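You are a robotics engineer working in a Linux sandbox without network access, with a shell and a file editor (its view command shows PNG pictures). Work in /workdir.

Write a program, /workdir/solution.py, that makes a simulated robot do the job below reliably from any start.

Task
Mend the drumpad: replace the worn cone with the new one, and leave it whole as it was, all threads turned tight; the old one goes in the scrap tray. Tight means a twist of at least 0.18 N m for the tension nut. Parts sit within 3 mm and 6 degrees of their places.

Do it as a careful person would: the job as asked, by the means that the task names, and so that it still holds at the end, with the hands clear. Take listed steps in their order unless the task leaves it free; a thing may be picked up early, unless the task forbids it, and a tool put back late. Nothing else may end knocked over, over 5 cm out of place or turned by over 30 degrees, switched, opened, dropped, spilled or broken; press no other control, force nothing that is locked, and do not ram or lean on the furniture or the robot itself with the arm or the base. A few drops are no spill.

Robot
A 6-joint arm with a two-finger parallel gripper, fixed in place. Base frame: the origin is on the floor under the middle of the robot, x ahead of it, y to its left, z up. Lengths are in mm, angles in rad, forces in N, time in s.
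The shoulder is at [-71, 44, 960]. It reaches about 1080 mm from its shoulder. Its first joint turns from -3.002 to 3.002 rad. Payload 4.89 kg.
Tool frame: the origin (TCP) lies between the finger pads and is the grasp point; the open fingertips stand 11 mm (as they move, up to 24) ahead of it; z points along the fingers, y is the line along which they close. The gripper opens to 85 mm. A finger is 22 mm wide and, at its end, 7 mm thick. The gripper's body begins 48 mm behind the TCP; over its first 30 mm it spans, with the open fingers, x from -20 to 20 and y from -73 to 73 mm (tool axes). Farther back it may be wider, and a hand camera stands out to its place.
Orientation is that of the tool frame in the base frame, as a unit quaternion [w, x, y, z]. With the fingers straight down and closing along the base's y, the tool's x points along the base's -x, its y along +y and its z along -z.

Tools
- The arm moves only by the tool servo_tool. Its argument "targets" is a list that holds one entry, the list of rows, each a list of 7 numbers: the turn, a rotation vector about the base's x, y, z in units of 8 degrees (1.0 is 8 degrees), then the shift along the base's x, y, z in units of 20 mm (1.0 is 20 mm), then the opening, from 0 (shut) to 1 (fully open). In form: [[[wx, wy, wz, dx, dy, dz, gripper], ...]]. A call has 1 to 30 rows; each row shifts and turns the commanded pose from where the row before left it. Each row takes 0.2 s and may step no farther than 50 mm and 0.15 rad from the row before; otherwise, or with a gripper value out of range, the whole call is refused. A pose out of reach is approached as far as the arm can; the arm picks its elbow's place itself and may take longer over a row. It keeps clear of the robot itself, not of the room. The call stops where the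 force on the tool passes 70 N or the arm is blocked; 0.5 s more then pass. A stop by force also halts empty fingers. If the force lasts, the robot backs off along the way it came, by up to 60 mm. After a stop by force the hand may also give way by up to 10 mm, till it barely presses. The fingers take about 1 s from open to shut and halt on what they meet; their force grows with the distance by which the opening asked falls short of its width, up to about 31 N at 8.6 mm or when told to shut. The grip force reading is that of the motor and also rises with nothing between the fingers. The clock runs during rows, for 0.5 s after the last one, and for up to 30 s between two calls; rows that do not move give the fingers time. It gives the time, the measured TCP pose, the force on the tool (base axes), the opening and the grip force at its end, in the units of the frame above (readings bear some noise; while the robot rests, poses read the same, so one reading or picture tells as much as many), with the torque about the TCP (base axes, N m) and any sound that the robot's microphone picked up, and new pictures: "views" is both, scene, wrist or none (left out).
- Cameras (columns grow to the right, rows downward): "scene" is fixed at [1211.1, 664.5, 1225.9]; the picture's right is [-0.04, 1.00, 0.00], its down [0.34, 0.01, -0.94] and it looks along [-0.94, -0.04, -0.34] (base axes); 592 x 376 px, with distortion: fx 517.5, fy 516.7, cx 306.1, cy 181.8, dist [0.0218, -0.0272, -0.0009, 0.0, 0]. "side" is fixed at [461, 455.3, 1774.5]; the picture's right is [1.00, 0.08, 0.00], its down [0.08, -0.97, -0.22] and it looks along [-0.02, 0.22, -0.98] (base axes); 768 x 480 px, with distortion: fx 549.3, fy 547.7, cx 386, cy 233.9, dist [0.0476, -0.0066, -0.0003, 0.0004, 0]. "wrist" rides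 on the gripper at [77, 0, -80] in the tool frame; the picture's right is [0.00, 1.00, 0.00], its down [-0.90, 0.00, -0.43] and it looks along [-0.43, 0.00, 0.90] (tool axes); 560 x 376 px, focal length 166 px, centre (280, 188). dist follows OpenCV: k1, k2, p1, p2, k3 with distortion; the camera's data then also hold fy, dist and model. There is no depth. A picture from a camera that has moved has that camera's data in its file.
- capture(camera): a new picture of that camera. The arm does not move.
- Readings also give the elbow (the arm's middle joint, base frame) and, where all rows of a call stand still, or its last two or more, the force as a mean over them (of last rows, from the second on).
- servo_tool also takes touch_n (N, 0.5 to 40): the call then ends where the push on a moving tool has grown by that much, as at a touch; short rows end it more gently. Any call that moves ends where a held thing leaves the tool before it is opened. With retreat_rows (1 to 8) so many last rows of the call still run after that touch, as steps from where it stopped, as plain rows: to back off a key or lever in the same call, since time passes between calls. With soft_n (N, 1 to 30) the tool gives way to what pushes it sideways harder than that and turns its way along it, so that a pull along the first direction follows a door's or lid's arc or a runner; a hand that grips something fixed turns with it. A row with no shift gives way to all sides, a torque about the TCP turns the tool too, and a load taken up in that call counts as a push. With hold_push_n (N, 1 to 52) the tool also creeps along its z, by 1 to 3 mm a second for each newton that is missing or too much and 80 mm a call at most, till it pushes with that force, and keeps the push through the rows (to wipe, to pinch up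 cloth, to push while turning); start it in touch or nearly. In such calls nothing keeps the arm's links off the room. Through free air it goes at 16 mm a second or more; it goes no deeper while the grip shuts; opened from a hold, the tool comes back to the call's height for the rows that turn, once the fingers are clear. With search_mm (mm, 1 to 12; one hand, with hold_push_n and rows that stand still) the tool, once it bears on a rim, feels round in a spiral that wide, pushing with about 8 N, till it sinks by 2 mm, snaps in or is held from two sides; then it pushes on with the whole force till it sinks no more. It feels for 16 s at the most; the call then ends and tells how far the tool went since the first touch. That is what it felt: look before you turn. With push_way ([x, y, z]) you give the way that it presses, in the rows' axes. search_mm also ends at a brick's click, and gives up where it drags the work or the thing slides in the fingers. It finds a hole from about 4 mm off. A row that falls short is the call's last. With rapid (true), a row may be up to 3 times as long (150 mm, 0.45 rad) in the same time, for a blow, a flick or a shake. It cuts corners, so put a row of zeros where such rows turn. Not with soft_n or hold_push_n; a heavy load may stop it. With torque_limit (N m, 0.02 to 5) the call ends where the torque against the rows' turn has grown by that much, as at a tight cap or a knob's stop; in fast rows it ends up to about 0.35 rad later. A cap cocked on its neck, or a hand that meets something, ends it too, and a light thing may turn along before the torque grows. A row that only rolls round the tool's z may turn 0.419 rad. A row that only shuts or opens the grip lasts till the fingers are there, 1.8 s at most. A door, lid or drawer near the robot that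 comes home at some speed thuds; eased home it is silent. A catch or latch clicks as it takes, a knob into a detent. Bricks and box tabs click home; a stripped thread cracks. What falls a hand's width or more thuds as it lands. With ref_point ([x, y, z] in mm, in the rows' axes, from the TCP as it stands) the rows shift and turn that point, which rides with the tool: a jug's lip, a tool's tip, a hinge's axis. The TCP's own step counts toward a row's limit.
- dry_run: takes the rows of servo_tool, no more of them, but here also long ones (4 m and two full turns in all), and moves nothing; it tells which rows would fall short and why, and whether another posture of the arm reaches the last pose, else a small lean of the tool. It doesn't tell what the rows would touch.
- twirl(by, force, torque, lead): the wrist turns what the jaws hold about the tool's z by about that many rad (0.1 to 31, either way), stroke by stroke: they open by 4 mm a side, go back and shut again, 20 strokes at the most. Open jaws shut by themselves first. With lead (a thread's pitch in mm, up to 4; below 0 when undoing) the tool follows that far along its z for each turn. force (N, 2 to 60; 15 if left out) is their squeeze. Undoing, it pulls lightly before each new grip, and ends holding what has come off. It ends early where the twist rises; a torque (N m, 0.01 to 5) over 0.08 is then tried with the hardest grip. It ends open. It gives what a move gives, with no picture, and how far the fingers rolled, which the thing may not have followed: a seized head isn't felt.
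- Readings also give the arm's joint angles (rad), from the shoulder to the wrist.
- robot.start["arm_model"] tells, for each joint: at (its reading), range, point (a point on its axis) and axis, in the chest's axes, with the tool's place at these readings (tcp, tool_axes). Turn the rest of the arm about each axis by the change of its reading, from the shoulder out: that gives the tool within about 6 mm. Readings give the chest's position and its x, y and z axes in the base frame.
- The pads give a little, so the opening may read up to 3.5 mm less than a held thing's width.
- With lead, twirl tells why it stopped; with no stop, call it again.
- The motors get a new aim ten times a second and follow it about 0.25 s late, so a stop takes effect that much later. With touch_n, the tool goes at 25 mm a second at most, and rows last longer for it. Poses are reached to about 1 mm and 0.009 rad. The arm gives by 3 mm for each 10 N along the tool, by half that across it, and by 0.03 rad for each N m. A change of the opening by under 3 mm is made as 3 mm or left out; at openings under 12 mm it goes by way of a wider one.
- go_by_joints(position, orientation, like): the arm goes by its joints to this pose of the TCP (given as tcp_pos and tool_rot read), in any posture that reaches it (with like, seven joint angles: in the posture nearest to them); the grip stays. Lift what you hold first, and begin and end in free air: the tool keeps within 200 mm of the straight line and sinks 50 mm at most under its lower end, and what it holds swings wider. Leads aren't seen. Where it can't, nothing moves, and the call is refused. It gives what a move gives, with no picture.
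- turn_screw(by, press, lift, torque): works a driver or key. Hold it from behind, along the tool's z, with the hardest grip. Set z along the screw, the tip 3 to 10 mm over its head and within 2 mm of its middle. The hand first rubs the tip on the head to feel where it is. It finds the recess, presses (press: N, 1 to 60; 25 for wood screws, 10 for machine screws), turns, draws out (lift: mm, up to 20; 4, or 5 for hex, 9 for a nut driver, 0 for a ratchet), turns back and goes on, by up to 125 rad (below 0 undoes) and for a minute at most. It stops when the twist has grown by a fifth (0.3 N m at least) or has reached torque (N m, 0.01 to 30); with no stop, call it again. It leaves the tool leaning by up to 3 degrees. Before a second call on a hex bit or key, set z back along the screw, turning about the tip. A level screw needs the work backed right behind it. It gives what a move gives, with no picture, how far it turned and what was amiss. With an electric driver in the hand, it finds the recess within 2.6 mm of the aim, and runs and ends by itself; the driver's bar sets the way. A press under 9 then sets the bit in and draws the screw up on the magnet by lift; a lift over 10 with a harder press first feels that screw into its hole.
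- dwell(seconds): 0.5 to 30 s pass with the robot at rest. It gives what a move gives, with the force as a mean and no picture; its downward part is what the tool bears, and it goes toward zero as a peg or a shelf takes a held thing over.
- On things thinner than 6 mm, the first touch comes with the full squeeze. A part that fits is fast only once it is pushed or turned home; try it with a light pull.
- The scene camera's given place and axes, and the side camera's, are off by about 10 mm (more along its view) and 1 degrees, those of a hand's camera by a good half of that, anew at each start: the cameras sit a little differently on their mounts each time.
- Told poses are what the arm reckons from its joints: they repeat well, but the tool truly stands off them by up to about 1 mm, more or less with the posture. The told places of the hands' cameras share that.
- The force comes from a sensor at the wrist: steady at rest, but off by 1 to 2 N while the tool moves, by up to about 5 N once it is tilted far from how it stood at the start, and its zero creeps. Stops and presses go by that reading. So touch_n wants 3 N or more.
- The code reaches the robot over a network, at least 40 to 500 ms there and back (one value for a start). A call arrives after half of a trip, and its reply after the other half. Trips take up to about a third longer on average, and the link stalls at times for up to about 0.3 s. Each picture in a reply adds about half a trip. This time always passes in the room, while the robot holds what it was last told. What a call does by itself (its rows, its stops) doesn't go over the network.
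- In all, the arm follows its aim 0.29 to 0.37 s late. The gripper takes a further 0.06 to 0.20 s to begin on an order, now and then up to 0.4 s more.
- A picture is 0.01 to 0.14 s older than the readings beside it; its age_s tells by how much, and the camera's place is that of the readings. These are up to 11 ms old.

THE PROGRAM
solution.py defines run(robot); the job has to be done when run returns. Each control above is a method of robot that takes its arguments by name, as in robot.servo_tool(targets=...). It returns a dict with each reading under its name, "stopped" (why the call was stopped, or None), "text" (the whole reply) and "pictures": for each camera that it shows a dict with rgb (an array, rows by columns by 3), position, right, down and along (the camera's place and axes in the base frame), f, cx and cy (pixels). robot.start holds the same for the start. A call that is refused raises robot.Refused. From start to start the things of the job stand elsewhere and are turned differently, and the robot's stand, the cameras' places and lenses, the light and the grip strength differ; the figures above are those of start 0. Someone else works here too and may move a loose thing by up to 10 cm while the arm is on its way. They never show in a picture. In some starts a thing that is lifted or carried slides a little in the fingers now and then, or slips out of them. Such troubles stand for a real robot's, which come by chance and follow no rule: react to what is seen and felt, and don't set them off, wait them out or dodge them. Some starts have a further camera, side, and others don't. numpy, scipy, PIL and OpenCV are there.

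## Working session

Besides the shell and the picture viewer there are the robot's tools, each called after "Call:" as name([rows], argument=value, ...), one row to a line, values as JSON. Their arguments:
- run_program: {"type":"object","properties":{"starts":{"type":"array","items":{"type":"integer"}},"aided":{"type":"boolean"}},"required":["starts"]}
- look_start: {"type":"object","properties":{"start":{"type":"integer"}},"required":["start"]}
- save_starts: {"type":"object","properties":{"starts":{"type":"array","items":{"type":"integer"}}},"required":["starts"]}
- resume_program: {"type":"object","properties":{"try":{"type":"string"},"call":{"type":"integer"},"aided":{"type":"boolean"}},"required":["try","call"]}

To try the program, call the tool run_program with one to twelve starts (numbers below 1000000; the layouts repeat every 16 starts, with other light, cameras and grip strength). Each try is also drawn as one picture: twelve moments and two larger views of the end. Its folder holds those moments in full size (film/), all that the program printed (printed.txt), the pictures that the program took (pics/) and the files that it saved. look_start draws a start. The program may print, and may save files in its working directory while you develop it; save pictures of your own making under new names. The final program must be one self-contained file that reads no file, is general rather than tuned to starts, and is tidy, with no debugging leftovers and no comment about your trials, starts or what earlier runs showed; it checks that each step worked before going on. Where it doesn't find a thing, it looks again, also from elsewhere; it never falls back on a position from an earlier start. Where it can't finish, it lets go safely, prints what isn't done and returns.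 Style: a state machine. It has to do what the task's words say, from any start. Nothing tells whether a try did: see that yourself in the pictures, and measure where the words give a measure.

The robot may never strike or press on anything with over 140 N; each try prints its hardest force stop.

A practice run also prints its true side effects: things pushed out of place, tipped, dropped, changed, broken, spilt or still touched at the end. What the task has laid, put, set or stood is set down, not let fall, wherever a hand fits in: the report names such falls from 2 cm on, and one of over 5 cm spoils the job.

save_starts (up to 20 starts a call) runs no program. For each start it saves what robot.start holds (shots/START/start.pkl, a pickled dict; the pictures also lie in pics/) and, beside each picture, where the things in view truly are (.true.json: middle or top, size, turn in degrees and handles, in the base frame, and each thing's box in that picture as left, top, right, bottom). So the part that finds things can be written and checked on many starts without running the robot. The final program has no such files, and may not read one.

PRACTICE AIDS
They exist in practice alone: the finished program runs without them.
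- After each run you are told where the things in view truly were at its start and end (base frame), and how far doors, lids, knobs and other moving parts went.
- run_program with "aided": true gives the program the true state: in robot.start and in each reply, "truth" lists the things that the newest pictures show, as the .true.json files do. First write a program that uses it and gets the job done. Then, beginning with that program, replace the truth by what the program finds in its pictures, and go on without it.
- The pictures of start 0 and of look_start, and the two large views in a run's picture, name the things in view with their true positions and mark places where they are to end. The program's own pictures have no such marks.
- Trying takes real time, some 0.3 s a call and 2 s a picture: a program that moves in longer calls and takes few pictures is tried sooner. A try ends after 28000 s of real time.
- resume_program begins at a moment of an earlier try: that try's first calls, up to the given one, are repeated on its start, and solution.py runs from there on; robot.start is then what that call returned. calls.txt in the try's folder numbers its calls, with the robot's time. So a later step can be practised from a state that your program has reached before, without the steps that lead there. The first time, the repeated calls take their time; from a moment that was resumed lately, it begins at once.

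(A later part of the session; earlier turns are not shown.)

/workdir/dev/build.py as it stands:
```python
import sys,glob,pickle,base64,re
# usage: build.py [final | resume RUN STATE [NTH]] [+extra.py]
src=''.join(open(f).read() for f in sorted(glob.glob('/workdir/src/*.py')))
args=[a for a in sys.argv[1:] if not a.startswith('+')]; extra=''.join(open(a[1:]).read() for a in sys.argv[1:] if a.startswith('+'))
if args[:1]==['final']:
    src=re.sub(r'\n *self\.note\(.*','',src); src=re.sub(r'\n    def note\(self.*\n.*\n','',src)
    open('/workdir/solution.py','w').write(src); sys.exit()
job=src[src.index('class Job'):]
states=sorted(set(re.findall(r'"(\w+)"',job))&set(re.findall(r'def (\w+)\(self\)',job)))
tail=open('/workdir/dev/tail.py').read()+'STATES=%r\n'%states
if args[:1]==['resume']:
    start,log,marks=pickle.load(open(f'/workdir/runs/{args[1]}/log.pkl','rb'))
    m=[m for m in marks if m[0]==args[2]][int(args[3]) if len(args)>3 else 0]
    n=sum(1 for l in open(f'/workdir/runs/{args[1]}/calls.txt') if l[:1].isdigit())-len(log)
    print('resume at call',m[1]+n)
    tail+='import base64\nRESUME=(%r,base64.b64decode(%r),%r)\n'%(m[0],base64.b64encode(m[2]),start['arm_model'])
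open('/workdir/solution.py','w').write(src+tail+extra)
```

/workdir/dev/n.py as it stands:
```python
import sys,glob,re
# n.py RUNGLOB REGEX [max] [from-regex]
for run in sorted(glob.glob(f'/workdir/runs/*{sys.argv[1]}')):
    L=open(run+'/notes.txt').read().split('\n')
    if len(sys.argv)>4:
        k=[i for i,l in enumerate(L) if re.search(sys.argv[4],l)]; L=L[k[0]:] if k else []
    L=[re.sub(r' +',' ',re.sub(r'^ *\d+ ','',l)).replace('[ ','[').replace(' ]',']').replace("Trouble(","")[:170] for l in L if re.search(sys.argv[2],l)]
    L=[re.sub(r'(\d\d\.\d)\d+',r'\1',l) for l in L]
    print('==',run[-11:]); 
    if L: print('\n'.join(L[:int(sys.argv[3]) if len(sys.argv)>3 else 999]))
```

```bash
cd /workdir && sed -n 500,725p src/h_job.py
```

```text
        by_drum = length(piece.middle[:2] - self.bench.centre) < 130 and self.bench.floor(piece.middle)[2] == self.bench.table
        return isinstance(piece, Nut) and by_drum and piece.name not in self.waited and ("stack", "park_part") in self.errands

    def wait_for_room(self):
        errand = self.errands.pop(0)
        print("The %s is hard to get at and waits until the hoop is off." % errand[0])
        self.errands.insert(self.errands.index(("stack", "fit_part")), errand)
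        self.waited.append(errand[0])
        self.failed_grips = []
        return "choose"

    def take_piece(self):
        arm, (name, delivery) = self.arm, self.errands[0]
        piece = self.bench.things[name]
        grips = list(self.grips(piece, self.stroke(name)[0] if delivery == "start_nut" else None))
        tries = sum(length(place - piece.middle) < 45 for place, _ in self.failed_grips)
        stuck = tries > 1 or all(grip[0] < piece.POOR_GRIP for grip in grips)
        if stuck and self.can_wait(piece):
            return "wait_for_room"
        if stuck and (piece.lies() or not grips) and len(self.drags) < MOST_DRAGS and self.way_out(piece):
            return "drag_piece"
        if not grips:
            self.bench.decoys.append(piece)
            raise Trouble("the hand has no room at the %s" % name)
        merit, place, axes, arm.opening, back, piece = max(grips, key=lambda grip: grip[0])
        self.note("grip", name, merit, lean_of(axes), piece.tilt, arm.opening, back)
        self.failed_grips.append((place, axes))
        arm.wary_moves = max(arm.wary_moves, int(merit < -8))
        self.travel(place + back, axes)
        arm.settle(place + back, axes, 1.0)
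        if name != self.just_found:
            seen = self.confirm(piece, [self.view()], 4)
            if not seen:
                return self.lose(piece)
            place, piece = place + (seen.middle - piece.middle) / 2, piece.posed((seen.middle + piece.middle) / 2, piece.axes)
        self.just_found = None
        self.lower(place, axes, back)
        arm.grip(piece.SQUEEZE)
        if not arm.holds():
            self.bench.decoys.append(piece)
        widths = piece.HOLDS[piece.resting_tilt()][2] if piece.is_held_well(place, axes) else piece.OTHER_WIDTHS
        if not arm.holds() or np.min(np.abs(np.subtract(arm.width, widths))) > 4.5:
            raise Trouble("the grip on the %s reads %.1f mm" % (name, arm.width))
        self.failed_grips, self.bench.decoys = [], []
        self.hold(piece.posed(piece.middle - arm.axes[:, 1] * ((piece.middle - arm.place) @ arm.axes[:, 1]), piece.axes))
        arm.move(arm.aim + back, step=7.0)
        self.check_grip()
        return delivery

    def ways_to_put(self, place, tilt, least_room, skip=()):
        """Poses in which the held piece can be let go at a place, the best first."""
        ways = []
        for way in all_round(30):
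            load = self.held.resting(place, tilt, way)
            pose = self.hand_for(load)
            room = self.room(*pose, self.held.OPENING, skip) if self.arm.reaches(*pose, 50) else -np.inf
            if room > least_room:
                ways.append((0.5 * abs(self.arm.wrist_for(*pose) - self.arm.wrist) - min(room, 16), load))
        return [load for _, load in sorted(ways, key=lambda way: way[0])]

    def upright_at(self, place, skip=()):
        ways = self.ways_to_put(place, 0.0, -3, skip)
        if not ways:
            raise Trouble("the hand has no room to put the %s" % self.held.name)
        return ways[0]

    def spot_aside(self):
        """The pose in which to let the held piece go on the table, and the pose in which it comes to rest there.

        The piece ends upright if this grip allows it, and else so that the next grip gets further.
        """
        bench, piece = self.bench, self.held
        places, gaps = bench.spots(18, 32)
        cost = length(places - self.arm.place[:2]) / 8 - np.minimum(gaps, 36) - np.minimum(bench.inset(places), 70) / 3
        if ("stack", "park_part") in self.errands and self.known("stack"):
            self.stack_aside = self.stack_aside or self.place_aside(self.known("stack"))
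        if ("stack", "park_part") in self.errands and self.stack_aside:
            cost += 100 * (length(places - self.stack_aside.middle[:2]) < 150)
        turnable = piece.is_held_well(*self.hand_for(piece))
        for tilt in [tilt for tilt in piece.LET_GO_TILTS if turnable and tilt < piece.tilt - 0.3] + [piece.resting_tilt()]:
            if self.over_table(*self.hand_for(piece.resting(bench.point(bench.centre), tilt)), piece.OPENING) > 8:
                for xy in places[np.argsort(cost)][:300:2]:
                    for load in self.ways_to_put(bench.point(xy), tilt, 8)[:6]:
                        at_rest = load.resting(bench.point(xy), load.resting_tilt(), load.way)
                        if not load.resting_tilt() or any(grip[0] > 9 for grip in self.grips(at_rest)):
                            return load, at_rest
        raise Trouble("the table has no room for the %s" % piece.name)

    def put_aside(self):
        load, at_rest = self.spot_aside()
        self.note("aside", load.name, (load.middle[:2] - self.bench.centre) @ self.bench.frame, load.tilt, lean_of(self.hand_for(load)[1]))
        self.carry(load, 28.0)
        intruder = self.bench.intruder(self.view(), self.bench.point(load.middle))
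        self.note("intruder", intruder and intruder.name)
        if intruder:
            self.lose(intruder)
            raise Trouble("the %s has been moved" % intruder.name)
        self.set_down(load, 16.0, 8.0)
        self.release(at_rest, load.OPENING, 45.0)
        seen = self.confirm(at_rest, [self.view()], 8)
        if seen:
            self.bench.put(seen)
        else:
            self.lose(at_rest)
        return "choose" if at_rest.resting_tilt() else self.done()

    def scrap_cone(self):
        tray = self.bench.things["tray"]
        load = self.upright_at(tray.middle + UP * TRAY_FLOOR)
        self.carry(load, 60.0)
        if not self.confirm(tray, [self.view()], 8) and self.just_found != "tray":
            return self.lose(tray)
        self.just_found = None
        if self.set_down(load, 34.0, 8.0) > 16:
            raise Trouble("something is in the cone's way")
        self.release(load, load.OPENING, 55.0)
        return self.done() if self.confirm(load, [self.view()], 8) else self.lose(load)

    def seat_cone(self):
        arm, bench = self.arm, self.bench
        load = self.upright_at(bench.point(bench.centre, CUP_FLOOR), ("cup",))
        self.carry(load, 40.0)
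        fingers_on_cup = 6 + 4 * abs(lean_of(arm.aim_axes))
        for offset in ((0, 0), *(2.0 * unit(load.way + all_round(4)[[0, 2, 1, 3]]))):
            if self.set_down(load.posed(load.middle + at(offset, 0.0), load.axes), 18.0, 6.0) < fingers_on_cup:
                break
            arm.move(arm.aim + UP * 8)
        else:
            raise Trouble("the cone does not go into its cup")
        self.release(load, load.OPENING, 42.0)
        tip = load.point(2 * load.half)
        arm.opening = 0.0
        self.travel(tip + UP * 45, attitude(arm.heading_for(tip, arm.wrist)))
        high_by = self.feel_top(tip, 12.0) - tip[2]
        self.note("cone top", high_by)
        if abs(high_by) > 2.5:
            raise Trouble("the cone does not sit in its cup")
        return self.done()

    # ------------------------------------------------------------ nuts on their studs

    def turning_pose(self, name, lean, wrist):
        place = self.bench.point(self.bench.studs[name], TURNING_HEIGHT)
        return place, leaning(self.arm.heading_for(place, wrist), lean)

    def stroke(self, name, leans=(0.0, 0.14, 0.2, 0.28, 0.36)):
        """The lean and the range of the last joint with which a nut is turned fastest."""
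        wrists, plans, skip = np.arange(-20, 21) * 0.1425, [], (name, "stack", "shell")
        for lean in leans:
            poses = [self.turning_pose(name, lean, wrist) for wrist in wrists]
            fine = [self.arm.reaches(*pose, 16) and self.room(*pose, TURNING_OPENING, skip) > 9 for pose in poses]
            for (run,) in ndimage.find_objects(ndimage.label(fine)[0]):
                low, high = wrists[run][[0, -1]]
                plans.append(((high - low) / (3 + (high - low) * (2.8 if lean else 1.0)) - 0.1 * abs(lean), lean, low, high))
        if not plans or max(plans)[0] < 0.1:
            raise Trouble("the hand can't turn at the %s" % name)
        return max(plans)[1:]

    def reach_nut(self, name, lean, wrist):
        """Puts the open fingers round a nut, with the last joint at an angle."""
        arm = self.arm
        place, axes = self.turning_pose(name, lean, wrist)
        if length(arm.place - place) < 8 and abs(lean_of(arm.axes) - lean) < 0.04:
            arm.roll(wrist - arm.wrist, place[2] - arm.aim[2], first=[arm.grip_row(TURNING_OPENING)])
            if arm.stopped:
                raise Trouble("the hand can't turn back")
            arm.trust_reading()
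            if length((arm.place - place) * (1, 1, 0.4)) > 0.6 or length(split(arm.axes)[1] - split(axes)[1]) > 0.012:
                arm.settle(place, axes)
        else:
            arm.grip(max(arm.width, TURNING_OPENING))
            arm.opening = TURNING_OPENING
            self.travel(arm.within_reach(place + UP * 30, axes, 2.0), axes)
            self.lower(place, axes, UP * (20.0 + self.turns.get(name, THREAD_LENGTH / PITCH) * PITCH))

    def twist_nut(self, name, wrist, torque_limit):
        """Grips a nut and turns it along its thread until the last joint is at an angle; says whether it went all the way."""
        arm, start = self.arm, self.arm.wrist
        first = [arm.grip_row(0.0)] + [arm.row(-UP * 0.8)] * int(wrist > start)
        ran = arm.roll(wrist - start, (start - wrist) / TAU * PITCH, first=first, torque_limit=torque_limit)
        if abs(arm.width - 2 * NUT_RADIUS) > 3:
            raise Trouble("the grip on the %s reads %.1f mm" % (name, arm.width))
        self.turns[name] += (start - arm.wrist) / TAU
        return ran

    def undo_nut(self):
        arm, name = self.arm, self.errands[0][0]
        lean, low, high = self.stroke(name)
        self.note("stroke", name, lean, low, high)
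        while self.turns[name] * PITCH < 2.2 * THREAD_LENGTH:
            self.reach_nut(name, lean, high)
            if not self.twist_nut(name, low, 1.0):
                raise Trouble("the %s does not turn" % name)
            z = arm.place[2]
            if self.turns[name] * PITCH > THREAD_LENGTH - 0.1 and not arm.feel(z + 6, 6.0, 1.2):
                self.hold(self.bench.on_stud(name, THREAD_LENGTH + arm.place[2] - z))
                arm.feel(z + 16, 12.0, 2.5)
                self.check_grip()
                return "put_aside"
        raise Trouble("the %s does not come off" % name)

    def start_nut(self):
        arm, name = self.arm, self.held.name
        lean = round(lean_of(self.hand_for(self.held)[1]), 2)
        lean, low, high = self.stroke(name, (lean if abs(lean) > 0.05 else 0.0,))
        axes = self.turning_pose(name, lean, low)[1]
        load = self.bench.on_stud(name, THREAD_LENGTH)
        load = load.posed(load.middle, axes @ self.grasp[1])
        self.carry(load, 24.0)
        if self.set_down(load, 16.0, 5.0) > 4:
            arm.send([arm.row()] * 5, hold_push_n=8, search_mm=4, push_way=(-UP).tolist())
            arm.aim = arm.place.copy()
            self.note("searched", arm.place - self.hand_for(load)[0])
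            self.check_grip()
            if arm.place[2] - self.hand_for(load)[0][2] > 4:
                raise Trouble("the %s does not find its stud" % name)
        self.held, self.turns[name] = None, THREAD_LENGTH / PITCH
        self.bench.put(load)
        self.twist_nut(name, min(arm.wrist + 1.3, high), 0.1)
        return "drive_nut"

    def drive_nut(self):
        name = self.errands[0][0]
        lean, low, high = self.stroke(name)
        while self.turns[name] > -2.5:
            self.reach_nut(name, lean, low)
```

```bash
cd /workdir && python dev/build.py final && python dev/lint.py; python dev/build.py +dev/x_stray.py && tail -20 solution.py
```

```text
unused arg seen_from values
unused arg rings values
unused arg contour eye
unused arg contour eye
[]
    if "hard to get" in str(a[0]): return
    if not str(a[0]).startswith('Trouble'): _sys.stdout.write(' '.join(map(str,a))[:90]+'\n')
STATES=['choose', 'drag_piece', 'drive_nut', 'find_drum', 'fit_part', 'give_up', 'make_room', 'measure_drum', 'park_part', 'put_aside', 'put_off_nut', 'recover', 'scrap_cone', 'search', 'seat_cone', 'start_nut', 'take_part', 'take_piece', 'take_stock', 'tighten_nut', 'undo_nut', 'wait_for_room', 'withdraw']

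def HOOK(job):
    rng=np.random.default_rng(int(abs(job.arm.place.sum())*100)+3)
    arm=job.arm; todo=[1]; mode=int(abs(job.arm.place.sum())*10)%3
    f=job.put_aside
    def g():
        b=job.bench
        if not todo or job.held.name!='third nut': return f()
        todo.pop(); load,rest=job.spot_aside()
        xy=b.things['tray'].middle[:2]+rng.normal(size=2)*6 if mode<2 else b.centre+rng.normal(size=2)*15
        for k in range(3000):
            ax=leaning(arm.heading_for(xy,rng.uniform(-2.6,2.6)),lean_of(arm.axes)); p=b.point(xy,62 if mode<2 else 112)-ax@job.grasp[0]
            if arm.reaches(p,ax,60) and job.room(p,ax,50.)>6: break
        job.travel(p,ax); job.note('DROP',job.held.name,mode); job.release(rest,50.,45.)
        if mode==1: job.errands.remove(("bench","take_stock"))
        return job.done()
    job.put_aside=g
```

Call:
run_program(starts=[167,173,176,172], aided=true)

```text
start 167: the program ran to its end; ended at 869 s after 350 calls; force stops 0; side effects: none; picture: runs/044_start167/film.png
truly, at the start (base frame, mm): new cone middle [242.0, 654.0, 758.0], turned 168.0 degrees; mesh head middle [365.0, 788.0, 800.0], turned 45.0 degrees; drum hoop middle [357.0, 796.0, 806.0], turned 45.0 degrees; tension nut middle [294.0, 858.0, 817.0], turned 45.0 degrees; tension nut middle [339.0, 691.0, 817.0], turned 45.0 degrees; tension nut middle [461.0, 814.0, 817.0], turned 45.0 degrees; scrap tray top [372.0, 638.0, 744.0], turned -51.0 degrees
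truly, at the end (base frame, mm): new cone middle [364.0, 788.0, 779.0], turned 123.0 degrees; mesh head middle [365.0, 787.0, 800.0], turned 45.0 degrees; drum hoop middle [358.0, 796.0, 806.0], turned 45.0 degrees; tension nut middle [294.0, 858.0, 817.0], turned -21.0 degrees; tension nut middle [339.0, 691.0, 817.0], turned -56.0 degrees; tension nut middle [461.0, 814.0, 817.0], turned 32.0 degrees; worn cone middle [372.0, 638.0, 762.0], turned -11.0 degrees; scrap tray top [372.0, 638.0, 744.0], turned -51.0 degrees; scrap tray middle [372.0, 638.0, 755.0], turned -51.0 degrees; leaflet middle [183.0, 932.0, 873.0], turned 46.0 degrees
The drumpad is mended.

start 173: the program ran to its end; ended at 1354 s after 574 calls; force stops 0; side effects: none; picture: runs/044_start173/film.png
truly, at the start (base frame, mm): new cone middle [428.0, 538.0, 758.0], turned 43.0 degrees; mesh head middle [400.0, 682.0, 800.0], turned 45.0 degrees; drum hoop middle [392.0, 690.0, 806.0], turned 45.0 degrees; tension nut middle [330.0, 752.0, 817.0], turned 45.0 degrees; tension nut middle [374.0, 585.0, 817.0], turned 45.0 degrees; tension nut middle [497.0, 708.0, 817.0], turned 45.0 degrees; scrap tray top [267.0, 567.0, 744.0], turned 63.0 degrees; leaflet middle [185.0, 784.0, 873.0], turned 45.0 degrees; scrap tray middle [267.0, 567.0, 755.0], turned 63.0 degrees
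truly, at the end (base frame, mm): new cone middle [400.0, 682.0, 779.0], turned 3.0 degrees; mesh head middle [400.0, 681.0, 800.0], turned 45.0 degrees; drum hoop middle [393.0, 690.0, 806.0], turned 45.0 degrees; tension nut middle [330.0, 752.0, 817.0], turned -85.0 degrees; tension nut middle [374.0, 585.0, 817.0], turned -64.0 degrees; tension nut middle [497.0, 708.0, 817.0], turned 87.0 degrees; worn cone middle [268.0, 567.0, 762.0], turned 33.0 degrees; scrap tray top [267.0, 567.0, 744.0], turned 63.0 degrees; scrap tray middle [267.0, 567.0, 755.0], turned 63.0 degrees; leaflet middle [185.0, 784.0, 873.0], turned 45.0 degrees
The drumpad is mended.

start 176: the program ran to its end; ended at 1703 s after 678 calls; force stops 0; side effects: none; picture: runs/044_start176/film.png
truly, at the start (base frame, mm): new cone middle [273.0, 581.0, 758.0], turned 146.0 degrees; mesh head middle [436.0, 717.0, 800.0], turned 45.0 degrees; drum hoop middle [428.0, 725.0, 806.0], turned 45.0 degrees; tension nut middle [365.0, 788.0, 817.0], turned 45.0 degrees; tension nut middle [410.0, 620.0, 817.0], turned 45.0 degrees; tension nut middle [532.0, 743.0, 817.0], turned 45.0 degrees; scrap tray top [411.0, 542.0, 744.0], turned 21.0 degrees
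truly, at the end (base frame, mm): new cone middle [435.0, 717.0, 779.0], turned 115.0 degrees; mesh head middle [435.0, 717.0, 800.0], turned 45.0 degrees; drum hoop middle [428.0, 726.0, 806.0], turned 45.0 degrees; tension nut middle [365.0, 788.0, 817.0], turned -140.0 degrees; tension nut middle [410.0, 620.0, 817.0], turned -40.0 degrees; tension nut middle [532.0, 743.0, 817.0], turned -142.0 degrees; worn cone middle [413.0, 542.0, 762.0], turned -28.0 degrees; scrap tray top [411.0, 542.0, 744.0], turned 21.0 degrees; scrap tray middle [411.0, 542.0, 755.0], turned 21.0 degrees; leaflet middle [252.0, 911.0, 873.0], turned 49.0 degrees
The third nut is nowhere to be seen.
The drumpad is mended.

start 172: the program ran to its end; ended at 975 s after 445 calls; force stops 0; side effects: none; picture: runs/044_start172/film.png
truly, at the start (base frame, mm): new cone middle [175.0, 701.0, 758.0], turned 121.0 degrees; mesh head middle [365.0, 788.0, 800.0], turned 45.0 degrees; drum hoop middle [357.0, 796.0, 806.0], turned 45.0 degrees; tension nut middle [294.0, 858.0, 817.0], turned 45.0 degrees; tension nut middle [339.0, 691.0, 817.0], turned 45.0 degrees; tension nut middle [461.0, 814.0, 817.0], turned 45.0 degrees; scrap tray top [296.0, 611.0, 744.0], turned -36.0 degrees; scrap tray middle [296.0, 611.0, 755.0], turned -36.0 degrees
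truly, at the end (base frame, mm): new cone middle [365.0, 788.0, 779.0], turned 116.0 degrees; mesh head middle [364.0, 787.0, 800.0], turned 45.0 degrees; drum hoop middle [357.0, 796.0, 806.0], turned 45.0 degrees; tension nut middle [294.0, 858.0, 817.0], turned -162.0 degrees; tension nut middle [339.0, 691.0, 817.0], turned 169.0 degrees; tension nut middle [461.0, 814.0, 817.0], turned -49.0 degrees; worn cone middle [298.0, 610.0, 762.0], turned 0.0 degrees; scrap tray top [296.0, 611.0, 744.0], turned -36.0 degrees; scrap tray middle [296.0, 611.0, 755.0], turned -36.0 degrees; leaflet middle [180.0, 986.0, 873.0], turned 42.0 degrees
The drumpad is mended.
```

```bash
cd /workdir && python dev/n.py '044_start176' 'DROP|Trouble|close|nowhere|grip |drag|aside|hard' 90; echo; python dev/n.py '044_start173' 'DROP|Trouble|close|nowhere|grip |drag|aside|hard' 60
```

```text
== 44_start176
#42 > put_aside first nut
#42 aside first nut [-112.9 99.1] 0.0 0.002
#75 > put_aside second nut
#75 aside second nut [-141.4 14.3] 0.0 -0.004
#103 > put_aside third nut
#104 DROP third nut 2
#120 close [406.2 712.5 811.0] 1.33 -3.473 0.171
#126 close [407.2 508.2 757.2] 1.571 -2.84 0.114
#155 close [366.9 606.2 753.2] 1.571 -1.239 0.038
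#161 close [324.4 697.2 751.4] 1.33 -3.343 0.043
#167 close [292.9 726.7 751.4] 1.33 -3.795 0.064
#177 close [408.7 711.0 812.8] 1.571 -3.505 0.164
#183 close [442.2 520.5 755.4] 1.33 0.524 0.102
#193 close [403.2 707.0 811.0] 1.33 -3.635 0.146
#199 close [278.9 485.5 751.4] 1.33 -2.356 0.083
#209 close [205.9 560.0 751.4] 1.33 -2.356 0.071
#215 close [405.9 711.7 811.0] 1.33 -3.475 0.169
#221 close [514.2 652.8 751.4] 1.33 0.785 0.137
#227 close [496.4 644.1 751.4] 1.33 -2.256 0.174
#233 close [524.6 718.4 753.2] 1.571 -3.212 0.059
#239 close [397.3 600.4 753.2] 1.571 -1.239 0.069
#245 close [501.7 780.7 751.4] 1.33 -2.164 0.065
#251 close [343.4 691.2 751.4] 1.33 0.192 0.088
#257 close [413.0 799.3 751.4] 1.33 -1.339 0.061
#263 close [340.9 720.6 751.4] 1.33 -0.07 0.076
#269 close [375.1 771.5 757.9] 0.0 0.0 0.096
#275 close [356.5 905.8 757.9] 0.0 0.0 0.092
#281 close [431.4 968.2 753.2] 1.571 -3.593 0.073
#287 close [234.7 765.0 753.2] 1.571 1.179 0.135
#293 close [218.0 750.9 753.2] 1.571 -0.655 0.118
#303 close [406.2 712.2 811.0] 1.33 -3.473 0.193
#309 close [376.2 563.0 755.4] 1.33 -2.678 0.123
#334 close [348.4 616.0 753.2] 1.571 -2.164 0.04
#340 close [301.2 695.0 753.2] 1.571 -1.309 0.047
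#346 close [312.2 831.7 751.4] 1.33 -3.927 0.078
#356 close [405.7 712.2 811.0] 1.33 -3.473 0.178
#362 close [442.9 520.5 755.4] 1.33 0.554 0.093
#372 close [400.4 504.7 755.4] 1.33 -2.91 0.125
#378 close [298.7 466.2 751.4] 1.33 -2.356 0.076
#388 close [443.4 530.5 755.4] 1.33 -1.147 0.107
#394 close [270.2 494.7 751.4] 1.33 -2.356 0.077
#394 grip third nut 4.367 -0.84 1.33 46.0 [0. 0. 29.2]
#399 > put_aside third nut
#399 aside third nut [-183.7 99.2] 0.0 0.493
#406 part aside [197.8 -99.2] []
#422 grip worn cone 13.9 -0.0 0.0 50.0 [0. 0. 29.1]
#438 grip new cone 13.9 -0.0 0.0 50.0 [0. 0. 33.6]
#477 grip third nut 13.9 -0.0 0.0 46.0 [0. 0. 23.2]
#489 close [172.4 632.5 751.4] 1.33 -2.85 0.448
#489 grip third nut -7.452 -0.0 1.33 44.0 [0. 0. 25.3]
#493 !! take_piece 'a move ended early: stopped in row 4: the held thing left the tool; the commanded pose is now the measured one')
#506 close [176.8 634.5 751.4] 1.33 -2.82 0.455
#506 grip third nut -5.121 -0.0 1.33 44.0 [0. 0. 25.3]
#511 > put_aside third nut
#511 aside third nut [-219.0 92.2] 1.33 -0.002
#518 grip third nut 10.9 -0.72 1.33 46.0 [0. 0. 28.9]
#527 > put_aside third nut
#527 aside third nut [-226.1 85.1] 0.0 0.608
#534 grip third nut 13.9 -0.0 0.0 46.0 [0. 0. 23.2]
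#578 grip second nut 13.8 -0.0 0.0 46.0 [0. 0. 23.2]
#630 grip first nut 13.8 -0.0 0.0 46.0 [0. 0. 23.2]

== 44_start173
#42 > put_aside first nut
#42 aside first nut [-98.9 84.9] 0.0 -0.006
#77 > put_aside second nut
#77 aside second nut [-148.5 -91.8] 0.0 -0.005
#113 > put_aside third nut
#114 DROP third nut 1
#116 part aside [197.9 -0.149] []
#135 grip worn cone 13.9 -0.0 0.0 50.0 [0. 0. 29.1]
#148 !! scrap_cone "something is in the cone's way")
#150 > put_aside worn cone
#150 aside worn cone [-219.2 -105.9] 0.0 0.004
#171 close [250.0 563.4 761.4] 0.0 0.0 0.533
#171 grip third nut 1.763 -0.0 0.0 46.0 [0. 0. 23.2]
#178 > put_aside third nut
#178 aside third nut [-261.6 -49.3] 0.0 0.002
#186 grip worn cone 13.7 -0.0 0.0 50.0 [0. 0. 33.6]
#206 grip new cone 12.3 -0.0 0.0 50.0 [0. 0. 33.6]
#249 grip third nut 13.9 -0.0 0.0 46.0 [0. 0. 23.2]
#290 grip second nut 13.9 -0.0 0.0 46.0 [0. 0. 23.2]
#328 grip first nut 12.3 -0.0 0.0 46.0 [0. 0. 23.2]
#340 close [293.5 654.6 757.4] 3.142 0.0 0.424
#340 grip first nut 4.747 0.7 3.142 46.0 [-15.8 -26.5 36.7]
#347 > put_aside first nut
#347 aside first nut [-190.9 -105.9] 1.55 -0.889
#355 grip first nut 9.061 -0.62 1.571 46.0 [0. 0. 27.7]
#369 close [338.5 473.9 752.7] 1.571 -3.825 0.339
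#369 grip first nut 8.31 -0.3 1.571 46.0 [0. 0. 26.1]
#375 > put_aside first nut
#375 aside first nut [-190.9 -105.9] 1.571 -0.296
#382 grip first nut 8.999 -0.3 1.571 46.0 [0. 0. 26.1]
#392 > put_aside first nut
#392 aside first nut [-205.1 -105.9] 1.571 -0.296
#399 grip first nut 9.0 -0.3 1.571 46.0 [0. 0. 26.1]
#404 > put_aside first nut
#404 aside first nut [-198.0 -112.9] 1.571 -0.298
#411 grip first nut 11.7 -0.72 1.571 46.0 [0. 0. 28.0]
#426 close [337.8 461.9 752.7] 1.571 -3.927 0.329
#426 grip first nut 8.293 -0.3 1.571 46.0 [0. 0. 26.1]
#433 > put_aside first nut
#433 aside first nut [-205.1 -105.9] 1.571 -0.299
#440 grip first nut 8.996 -0.3 1.571 46.0 [0. 0. 26.1]
#448 > put_aside first nut
#448 aside first nut [-205.1 -120.0] 1.571 -0.297
#455 grip first nut 10.3 -0.62 1.571 46.0 [0. 0. 27.7]
#468 close [336.3 456.1 750.9] 1.33 -4.219 0.309
#468 grip first nut 8.233 -0.3 1.33 46.0 [0. 0. 27.1]
#474 > put_aside first nut
#474 aside first nut [-205.1 -105.9] 1.33 -0.298
#481 grip first nut 9.969 -0.62 1.33 46.0 [0. 0. 28.6]
#497 close [328.5 462.4 750.9] 1.33 -4.219 0.285
#497 grip first nut 8.229 -0.3 1.33 46.0 [0. 0. 27.1]
#503 > put_aside first nut
#503 aside first nut [-205.1 -105.9] 1.33 -0.298
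#513 grip first nut 10.1 -0.62 1.33 46.0 [0. 0. 28.6]
#521 > put_aside first nut
#521 aside first nut [-205.1 -105.9] 0.0 0.712
#528 grip first nut 13.9 -0.0 0.0 46.0 [0. 0. 23.2]
```

```bash
cd /workdir && awk '/^#328/{p=1} p' runs/044_start173/notes.txt | cut -c1-200 | head -150
```

```text
(no output)
```

```bash
cd /workdir && cat src/f_things.py | sed -n 1,330p
```

```text
# ---------------------------------------------------------------- the things

def posts(xy, radius, top):
    """Upright cylinders that stand for a thing when poses are planned: x, y, radius and the z of the top."""
    xy = np.reshape(xy, (-1, 2))
    return np.column_stack([xy, np.broadcast_to(radius, len(xy)), np.broadcast_to(top, len(xy))])


def strokes_of(curves):
    return np.vstack([np.stack([curve[:-1], curve[1:]], 1) for curve in curves])


def closed_ring(radius, height):
    return at(radius * unit(np.linspace(0, TAU, int(min(2.5 * radius, 70)) + 4)), height)


class Thing:
    """A rigid thing at a pose. Subclasses give its contour as short strokes and points on its outside, in its own axes."""

    colour, SURE = None, 0.0

    def __init__(self, name, middle=(0.0, 0.0, 0.0), way=0.0):
        self.name, self.middle, self.axes = name, np.array(middle, float), turn(UP * way)

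    def posed(self, middle, axes):
        other = copy(self)
        other.middle, other.axes = middle, axes
        return other

    @property
    def tilt(self):
        return np.arccos(np.clip(self.axes[2, 2], -1, 1))

    @property
    def way(self):
        """The bearing of the x axis; a thing that is not upright leans that way."""
        return bearing(self.axes[:, 1]) - np.pi / 2

    def parts(self):
        return [self]

    def points(self):
        return self.middle + self.outside() @ self.axes.T

    def strokes(self, view):
        return self.middle + self.contour((view.place - self.middle) @ self.axes) @ self.axes.T

    def match(self, views, shifts=np.zeros((1, 3))):
        """How well the contour lies on edges, with the thing shifted by each of some vectors."""
        score, total = np.zeros(len(shifts)), 0.0
        for view in views:
            strokes = self.strokes(view)
            ends = view.pixels(strokes[view.sees(strokes).all(1)]).astype(np.float32)
            if len(ends):
                steps = ends[:, 1] - ends[:, 0]
                moves = (view.pixels(self.middle + shifts) - view.pixels(self.middle)).astype(np.float32)
                edges = cv2.remap(view.edges, ends.mean(1) + moves[:, None], None, cv2.INTER_LINEAR)
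                score -= np.tensordot(edges, unit(2 * bearing(steps)) * length(steps)[:, None], 2)
                total += length(steps).sum()
        return score / np.sqrt((total + 30) * 100 * len(views))

    def adjusted(self, views, half, step, turns=(0.0,)):
        """The best match nearby, shifted on the level and turned, with its score."""
        shifts = at(grid((0, 0), half, step).reshape(-1, 2), 0.0)
        turned = [turn(UP * change) @ self.axes for change in turns]
        scores = np.array([self.posed(self.middle, axes).match(views, shifts) for axes in turned])
        row, column = np.unravel_index(np.argmax(scores), scores.shape)
        return self.posed(self.middle + shifts[column], turned[row]), float(scores[row, column])


class Tray(Thing):
    colour, CLEAR, FAINT = "red", 0.3, 0.25

    @staticmethod
    def rim(half):
        ways = unit(np.linspace(0, TAU, 73))
        return at(half * ways / np.sum(ways ** 12, 1)[:, None] ** (1 / 12), TRAY_TOP)

    def contour(self, eye):
        return strokes_of([self.rim(TRAY_HALF), self.rim(TRAY_HALF - 3)])

    def outside(self):
        return self.rim(TRAY_HALF - 2)

    def posts(self):
        return posts(self.points()[:, :2], 4, self.middle[2] + TRAY_TOP)

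    def contains(self, point):
        return np.abs((point - self.middle) @ self.axes)[:2].max() < TRAY_HALF - 6

    def recognised(self, views, place, half):
        tray = self.posed(place, np.eye(3)).adjusted(views, half, 2.0, all_round(96)[:24])[0]
        return tray.adjusted(views, 3, 0.5, np.arange(-3, 4) * 0.02)


class Piece(Thing):
    """A small turned part that rests at one of some tilts.

    Its profile gives radius and height from the foot up. A hold gives, for one of those tilts, a height on the
    piece's axis, the place of that point between the pads, the width there and the leans of the hand, the best first.
    """

    def __init__(self, name, colour=None):
        super().__init__(name)
        self.colour = colour
        self.radii, self.heights = np.array(self.PROFILE).T
        self.half = self.heights[-1] / 2

    def resting(self, place, tilt=0.0, way=0.0):
        lowest = np.min((self.heights - self.half) * np.cos(tilt) - self.radii * np.sin(tilt))
        return self.posed(place - UP * lowest, turn(UP * way) @ turn([0.0, tilt, 0.0]))

    def resting_tilt(self):
        return min(self.HOLDS, key=lambda tilt: abs(tilt - self.tilt))

    def lies(self):
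        return 0 < self.resting_tilt() < np.pi

    def is_held_well(self, place, axes):
        """Whether fingers at a pose are on its sides, at the height of its hold."""
        height, between_pads = self.HOLDS[self.resting_tilt()][:2]
        return abs(self.axes[:, 2] @ axes[:, 1]) < 0.5 and length(place + axes @ between_pads - self.point(height)) < 10

    def point(self, height):
        return self.middle + self.axes[:, 2] * (height - self.half)

    def crests(self):
        """Points on top of the piece on which a fingertip can bear."""
        top = self.points()[:, 2].max()
        if not self.lies():
            return [at(self.middle, top)]
        low = self.point(self.HOLDS[self.resting_tilt()][0])
        return [at(low, top), self.point(5.0) + UP * self.radii[0]]

    def outside(self):
        return np.vstack([at(radius * unit(all_round(12)), height - self.half) for radius, height in self.PROFILE])

    def posts(self):
        middles = np.array([self.point(height) for height in self.heights])
        return posts(middles[:, :2], self.radii + 1, middles[:, 2] + self.radii * np.sin(self.tilt))

    def contour(self, eye):
        eye = eye + UP * self.half
        curves = [closed_ring(*rim) for rim in self.RIMS]
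        for (r0, h0), (r1, h1) in zip(self.PROFILE, self.PROFILE[1:]):
            cosine = (r0 + (r1 - r0) / max(h1 - h0, 1e-6) * (eye[2] - h0)) / max(length(eye[:2]), 1e-6)
            for side in (-1, 1) if abs(cosine) < 1 and h1 > h0 else ():
                way = unit(bearing(eye) + side * np.arccos(cosine))
                curves.append(np.linspace(at(r0 * way, h0), at(r1 * way, h1), int((h1 - h0) / 2.5) + 2))
        strokes = strokes_of(curves)
        middles = strokes.mean(1, keepdims=True)
        rays = middles + (eye - middles) / length(eye - middles)[..., None] * np.arange(1.5, 44, 1.5)[:, None]
        hidden = length(rays[..., :2]) < np.interp(rays[..., 2], self.heights, self.radii, 0, 0) - 0.6
        return strokes[~hidden.any(1)] - UP * self.half

    def fitted(self, views, half):
        turns = np.arange(-3, 4) if self.lies() else np.zeros(1)
        return self.adjusted(views, half, 1.0, turns * 0.1)[0].adjusted(views, 1.5, 0.25, turns * 0.03)

    def recognised(self, views, place, half):
        """The resting pose near a place that matches best, with its score. An upturned nut is much like a round shadow."""
        poses = [self.resting(place, tilt) for tilt in self.HOLDS]
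        rough = [pose.adjusted(views, half, 1.5, all_round(24 if pose.lies() else 1))[0] for pose in poses]
        piece, score = max((piece.fitted(views, 3) for piece in rough), key=lambda found: found[1])
        return piece, score * (0.8 if piece.resting_tilt() == np.pi else 1.0)


class Nut(Piece):
    PROFILE = ((7.1, 0.0), (7.1, 24.0), (NUT_RADIUS, 24.0), (NUT_RADIUS, NUT_LENGTH))
    RIMS = ((3.0, 0.0), PROFILE[0], *PROFILE[2:])
    HOLDS = {0.0: (38.0, (0.0, 0.0, 0.0), 25.6, (0.0, 0.14, 0.28, -0.14, -0.28, 0.4, -0.4)),
             1.33: (29.5, (-3.0, 0.0, 15.0), 25.6, (-0.84, -0.72, -0.95, -0.62, -0.3, 0.0, 0.3)),
             np.pi / 2: (29.5, (-3.0, 0.0, 15.0), 25.6, (-0.84, -0.95, -0.72, -0.62, -0.3, 0.0, 0.3)),
             np.pi: (7.5, (-5.0, 0.0, 17.7), 14.2, (0.7, 0.62, 0.3, 0.0, -0.3))}
    LET_GO_TILTS, OTHER_WIDTHS, OTHER_TURNS = (0.0, 0.1, 1.55), (14.2, NUT_LENGTH), np.array([-1, 1]) * np.pi / 2
    OPENING, SQUEEZE, POOR_GRIP, SURE, CLEAR, FAINT = 46.0, 0.0, -25.0, 0.26, 0.2, 0.12


class Cone(Piece):
    PROFILE = RIMS = ((17.5, 0.0), (17.5, 17.0), (5.0, 36.0))
    HOLDS = {0.0: (12.0, (0.0, 0.0, 16.0), 27.0, (0.0, 0.12, 0.22, 0.35, -0.22, 0.5, -0.35, -0.5, 0.65, -0.65)),
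             np.pi / 2: (10.0, (-3.0, 0.0, 11.5), 27.0, (-0.84, -0.72, -0.6, -0.3, 0.0, 0.3)),
             2.15: (10.0, (-3.0, 0.0, 11.5), 27.0, (-0.95, -0.6, -0.3, 0.0, 0.3))}
    LET_GO_TILTS, OTHER_WIDTHS, OTHER_TURNS = (0.0, 0.3, 0.55, np.pi / 2), (27.0,), all_round(20)
    OPENING, SQUEEZE, POOR_GRIP, CLEAR, FAINT = 50.0, 23.0, -45.0, 0.25, 0.2


class Round(Thing):
    """The head, the hoop or both. The middle is that of the mesh, and the x axis points at an ear.

    An outline gives height, radius, kind and side of a ring. The wall, between two radii, is where the fingers pinch.
    """

    CLEAR, FAINT = 0.8, 0.5

    def __init__(self, middle, axes):
        self.name, self.middle, self.axes = type(self).__name__.lower(), middle, axes

    def own_ears(self):
        return at(STUD_CIRCLE * unit(self.EARS), EAR_TOP - MESH_HEIGHT)

    def own_rings(self):
        return [(UP * (height - MESH_HEIGHT), *rest) for height, *rest in self.OUTLINES]

    def contour(self, eye):
        return strokes_of([centre + closed_ring(radius, 0.0) for centre, radius, _, _ in self.own_rings()])

    def outside(self):
        mesh = closed_ring(45.0, 0.0)[::4] if self.MESH else np.empty((0, 3))
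        return np.vstack([closed_ring(HOOP_RADIUS, self.FOOT - MESH_HEIGHT), mesh, self.own_ears() * 1.1 - UP * 4])

    def ears(self):
        return self.middle + self.own_ears() @ self.axes.T

    def posts(self):
        rim, ears = self.middle + closed_ring(np.mean(self.WALL), self.TOP - MESH_HEIGHT) @ self.axes.T, self.ears()
        mesh = posts(self.middle[:2], RIM_BORE, self.middle[2])[:self.MESH]
        return np.vstack([posts(rim[:, :2], 6, rim[:, 2]), posts(ears[:, :2], 10, ears[:, 2]), mesh])

    def covers(self, thing):
        own = self.posts()
        return (cdist(thing.points()[:, :2], own[:, :2]) - own[:, 2]).min() < 3

    def sits_at(self, other, tilt=0.03):
        """Whether this is where another part is; the turn counts if both have ears."""
        turned = len(self.EARS) and len(other.EARS) and abs(wrap(self.way - other.way, TAU / 3)) > 0.05
        return length(self.middle - other.middle) < 3.2 and length(self.axes[:, 2] - other.axes[:, 2]) < tilt and not turned

    def outline_scores(self, views, middles, axes, width=1.3):
        """How clearly the outlines show, some pixels wide, at each of many poses near this one."""
        scores = np.zeros(len(middles))
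        for view, (centre, radius, kind, side) in product(views, self.own_rings()):
            eye, angles = (view.place - self.middle) @ self.axes - centre, all_round(48 if radius > 40 else 20)
            angles = angles[side * (unit(angles) @ eye[:2] - radius) >= 0]
            if len(angles):
                own = circle(centre, radius + np.array([[-1], [0], [1]]) * width * length(eye) / view.focal[0], angles)
                scores += contrast(kind, *(view.light_at(middles[:, None] + points @ axes.swapaxes(1, 2)) for points in own)).sum(1)
        return scores

    def fitted(self, views, spread, pivot=None):
        """The pose that fits the outlines best, and how much of them shows there. The spread is that of a pivot."""
        pivot = self.middle if pivot is None else pivot
        fit = PoseFit(self.own_rings(), views, self.middle, self.axes, pivot, spread).refine((2.5, 1.5, 1.2))
        return self.posed(*fit.frame(fit.values)), fit.support(*range(len(self.OUTLINES)))

    def with_ears(self, views):
        """The same pose, turned about its axis to where the ears show that the wall doesn't hide."""
        if not len(self.EARS):
            return self
        turns, scores = all_round(1800) - TAU / 6, 0.0
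        ears = at(STUD_CIRCLE * unit(turns), EAR_TOP - MESH_HEIGHT)
        strokes = ears[:, None, None] + strokes_of([closed_ring(HOLE_RADIUS, 0.0), closed_ring(EAR_RADIUS, 0.0)])
        for view in (view.within(self.middle, self.axes) for view in views):
            in_sight = np.sum((ears - view.place)[:, :2] * unit(turns), axis=1) < view.place[2] / 2
            scores += (view.on_edges(view.pixels(strokes)).sum(1) * in_sight).reshape(3, -1).sum(0)
        expected = np.abs(turns[:600]) < 0.06
        return self.posed(self.middle, self.axes @ turn(UP * turns[np.argmax(scores * (1 + 0.4 * expected))]))

    def closed_in_on(self, views, middle):
        """The pose near a middle that shows best, by drawing poses at random round the best ones so far."""
        chance, best, spread = np.random.default_rng(0), np.array([[*middle, 0.0, 0.0]]), np.array([*[self.SLACK] * 3, 0.25, 0.25])
        for narrow in 0.7 ** np.arange(9):
            values = chance.choice(best, 1500) + chance.normal(size=(1500, 5)) * spread * narrow
            middles, axes = values[:, :3], turn(at(values[:, 3:], 0.0)) @ turn(UP * self.way)
            order = np.argsort(-self.posed(middle, self.axes).outline_scores(views, middles, axes, 1.3 + 1.5 * narrow))
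            best = values[order[:30]]
        return self.posed(middles[order[0]], axes[order[0]])

    def recognised(self, views, place, half):
        """The pose near a place that fits best, flat or leaning, with its score."""
        height, radius, gap, step = self.DARK_RING
        places, levels = grid(place, half + radius + 8, step), place[2] + np.arange(4, 100, 8)
        scores = np.array([sum(circle_score(view, places, z + height - MESH_HEIGHT, radius, "line", gap) for view in views)
                           for z in levels])
        scores *= length(places - place[:2]) < half
        peaks = np.argwhere(scores == ndimage.maximum_filter(scores, (5, 15, 15)))
        middles = [at(places[row, column], levels[level]) for level, row, column in peaks[np.argsort(-scores[tuple(peaks.T)])[:3]]]
        seeds = [self] + [self.closed_in_on(views, middle) for middle in middles]
        part, support = max((seed.fitted(views, [4, 4, 4, 0.05, 0.05]) for seed in seeds), key=lambda found: found[1])
        return part.with_ears(views), support

    def pinches(self):
        """The grasps on the wall, each with its flaw: the camera is not over an ear, or a slant of the fingers dips it."""
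        for angle, side in product(all_round(24), (-1, 1)):
            heading = angle + side * np.pi / 2
            tip = at(np.mean(self.WALL) * unit(angle), PINCH_HEIGHT - MESH_HEIGHT - fingertips(0))
            for lean in {0.0, round(-lean_of(self.axes @ attitude(heading)), 1)}:
                axes = leaning(heading, lean)
                place = tip + UP * 11 * abs(np.sin(lean)) - axes[:, 2] * fingertips(0)
                yield (-place @ axes, axes.T), abs(wrap(angle + side * np.pi / 6, TAU / 3)) + max(2.8 * lean, -1.2 * lean)

    def fits_grip(self, width):
        return abs(width - np.ptp(self.WALL)) < 2.2


class Head(Round):
    OUTLINES = ((MESH_HEIGHT, SPOT_RADIUS, "line", 0), (RIM_TOP, RIM_BORE, "either", -1), (RIM_TOP, RIM_RADIUS, "either", -1))
    FOOT, TOP, WALL, MESH, EARS = HEAD_FOOT, RIM_TOP, (RIM_BORE, RIM_RADIUS), True, THIRDS[:0]
    DARK_RING, SLACK = (MESH_HEIGHT, SPOT_RADIUS, 0.0, 1.0), 3.0


class Hoop(Round):
    OUTLINES = ((HOOP_TOP, HOOP_BORE, "lighter", -1), (HOOP_TOP, HOOP_BORE, "darker", 1),
                (HOOP_TOP, HOOP_RADIUS, "either", -1), (HOOP_TOP, HOOP_RADIUS, "darker", 1))
    FOOT, TOP, WALL, MESH, EARS = HOOP_FOOT, HOOP_TOP, (HOOP_BORE, HOOP_RADIUS), False, THIRDS
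    DARK_RING, SLACK = (HOOP_TOP - 3, 84.5, 9.0, 2.0), 10.0


class Stack(Hoop):
    """The head with the hoop on it."""

    OUTLINES = (*Hoop.OUTLINES, Head.OUTLINES[0], (RIM_TOP, RIM_RADIUS, "darker", -1))
    FOOT, WALL, MESH = HEAD_FOOT, (RIM_BORE, HOOP_RADIUS), True

    def parts(self):
        return [Head(self.middle, self.axes), Hoop(self.middle, self.axes)]
```

```bash
cd /workdir && cat dev/n.py; python dev/n.py '044_start173' '.' 600 | awk '/^#328/{p=1} p' | cut -c1-190 | head -130
```

```text
import sys,glob,re
# n.py RUNGLOB REGEX [max] [from-regex]
for run in sorted(glob.glob(f'/workdir/runs/*{sys.argv[1]}')):
    L=open(run+'/notes.txt').read().split('\n')
    if len(sys.argv)>4:
        k=[i for i,l in enumerate(L) if re.search(sys.argv[4],l)]; L=L[k[0]:] if k else []
    L=[re.sub(r' +',' ',re.sub(r'^ *\d+ ','',l)).replace('[ ','[').replace(' ]',']').replace("Trouble(","")[:170] for l in L if re.search(sys.argv[2],l)]
    L=[re.sub(r'(\d\d\.\d)\d+',r'\1',l) for l in L]
    print('==',run[-11:]); 
    if L: print('\n'.join(L[:int(sys.argv[3]) if len(sys.argv)>3 else 999]))
#328 > take_piece first nut
#328 grip first nut 12.3 -0.0 0.0 46.0 [0. 0. 23.2]
#330 confirm first nut 1 [-2.5 1.5 0.] 0.049
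#330 > search first nut
#340 close [293.5 654.6 757.4] 3.142 0.0 0.424
#340 > take_piece first nut
#340 grip first nut 4.747 0.7 3.142 46.0 [-15.8 -26.5 36.7]
#347 > put_aside first nut
#347 aside first nut [-190.9 -105.9] 1.55 -0.889
#349 intruder None
#352 down first nut True [0.025 0.074 -0.32] 12.9
#355 confirm first nut 1 [1.5 1. 0.] 0.333
#355 > take_piece first nut
#355 grip first nut 9.061 -0.62 1.571 46.0 [0. 0. 27.7]
#359 confirm first nut 1 [-1.75 3.75 0.] 0.419
#359 > search first nut
#369 close [338.5 473.9 752.7] 1.571 -3.825 0.339
#369 > take_piece first nut
#369 grip first nut 8.31 -0.3 1.571 46.0 [0. 0. 26.1]
#375 > put_aside first nut
#375 aside first nut [-190.9 -105.9] 1.571 -0.296
#377 intruder None
#379 down first nut True [0.259 0.022 -0.4] 25.4
#382 confirm first nut 1 [0.5 -0.5 0.] 0.274
#382 > take_piece first nut
#382 grip first nut 8.999 -0.3 1.571 46.0 [0. 0. 26.1]
#384 confirm first nut 1 [0.5 0.25 0.] 0.287
#392 > put_aside first nut
#392 aside first nut [-205.1 -105.9] 1.571 -0.296
#394 intruder None
#396 down first nut True [-0.305 0.282 0.] 25.4
#399 confirm first nut 1 [-1.5 0. 0.] 0.346
#399 > take_piece first nut
#399 grip first nut 9.0 -0.3 1.571 46.0 [0. 0. 26.1]
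#401 confirm first nut 1 [1. 0.5 0.] 0.283
#404 > put_aside first nut
#404 aside first nut [-198.0 -112.9] 1.571 -0.298
#406 intruder None
#408 down first nut True [-0.327 -0.155 0.001] 25.4
#411 confirm first nut 1 [-1. -1. 0.] 0.307
#411 > take_piece first nut
#411 grip first nut 11.7 -0.72 1.571 46.0 [0. 0. 28.0]
#416 confirm first nut 1 [0.25 3.75 0.] 0.368
#416 > search first nut
#426 close [337.8 461.9 752.7] 1.571 -3.927 0.329
#426 > take_piece first nut
#426 grip first nut 8.293 -0.3 1.571 46.0 [0. 0. 26.1]
#433 > put_aside first nut
#433 aside first nut [-205.1 -105.9] 1.571 -0.299
#435 intruder None
#437 down first nut True [-0.169 0.134 -0.099] 25.4
#440 confirm first nut 1 [6. -6. 0.] 0.237
#440 > take_piece first nut
#440 grip first nut 8.996 -0.3 1.571 46.0 [0. 0. 26.1]
#442 confirm first nut 1 [-1.25 0.75 0.] 0.234
#448 > put_aside first nut
#448 aside first nut [-205.1 -120.0] 1.571 -0.297
#450 intruder None
#452 down first nut True [-0.372 0.08 -0.1] 25.4
#455 confirm first nut 1 [0.5 1.5 0.] 0.285
#455 > take_piece first nut
#455 grip first nut 10.3 -0.62 1.571 46.0 [0. 0. 27.7]
#458 confirm first nut 1 [-3.75 0.75 0.] 0.35
#458 > search first nut
#468 close [336.3 456.1 750.9] 1.33 -4.219 0.309
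#468 > take_piece first nut
#468 grip first nut 8.233 -0.3 1.33 46.0 [0. 0. 27.1]
#474 > put_aside first nut
#474 aside first nut [-205.1 -105.9] 1.33 -0.298
#476 intruder None
#478 down first nut True [-0.298 0.089 0.1] 25.4
#481 confirm first nut 1 [1.5 0.5 0.] 0.259
#481 > take_piece first nut
#481 grip first nut 9.969 -0.62 1.33 46.0 [0. 0. 28.6]
#487 confirm first nut 1 [-3.75 -0.25 0.] 0.352
#487 > search first nut
#497 close [328.5 462.4 750.9] 1.33 -4.219 0.285
#497 > take_piece first nut
#497 grip first nut 8.229 -0.3 1.33 46.0 [0. 0. 27.1]
#503 > put_aside first nut
#503 aside first nut [-205.1 -105.9] 1.33 -0.298
#505 intruder None
#510 down first nut True [0.305 0.256 0.101] 25.4
#513 confirm first nut 1 [1. -0.5 0.] 0.301
#513 > take_piece first nut
#513 grip first nut 10.1 -0.62 1.33 46.0 [0. 0. 28.6]
#516 confirm first nut 1 [-1.5 1.75 0.] 0.328
#521 > put_aside first nut
#521 aside first nut [-205.1 -105.9] 0.0 0.712
#523 intruder None
#525 down first nut True [-0.51 0.196 1.239] 25.4
#528 confirm first nut 1 [0. 0.5 0.] 0.577
#528 > take_piece first nut
#528 grip first nut 13.9 -0.0 0.0 46.0 [0. 0. 23.2]
#530 confirm first nut 1 [-0.5 1.25 0.] 0.558
#534 > start_nut first nut
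#538 down first nut True [-0.05 -0.751 8.] 25.7
#539 searched [0.25 -1.251 -0.3]
#540 > drive_nut first nut
#557 seated -0.001 0.09
#557 > tighten_nut first nut
#566 twist 0.581 -0.01 [0. 0.2 0.26 0.2 0.23 0.39] 32.8
#568 > take_stock bench
#572 confirm worn cone 2 [0. 0. 0.] 0.432
#572 > withdraw 
```

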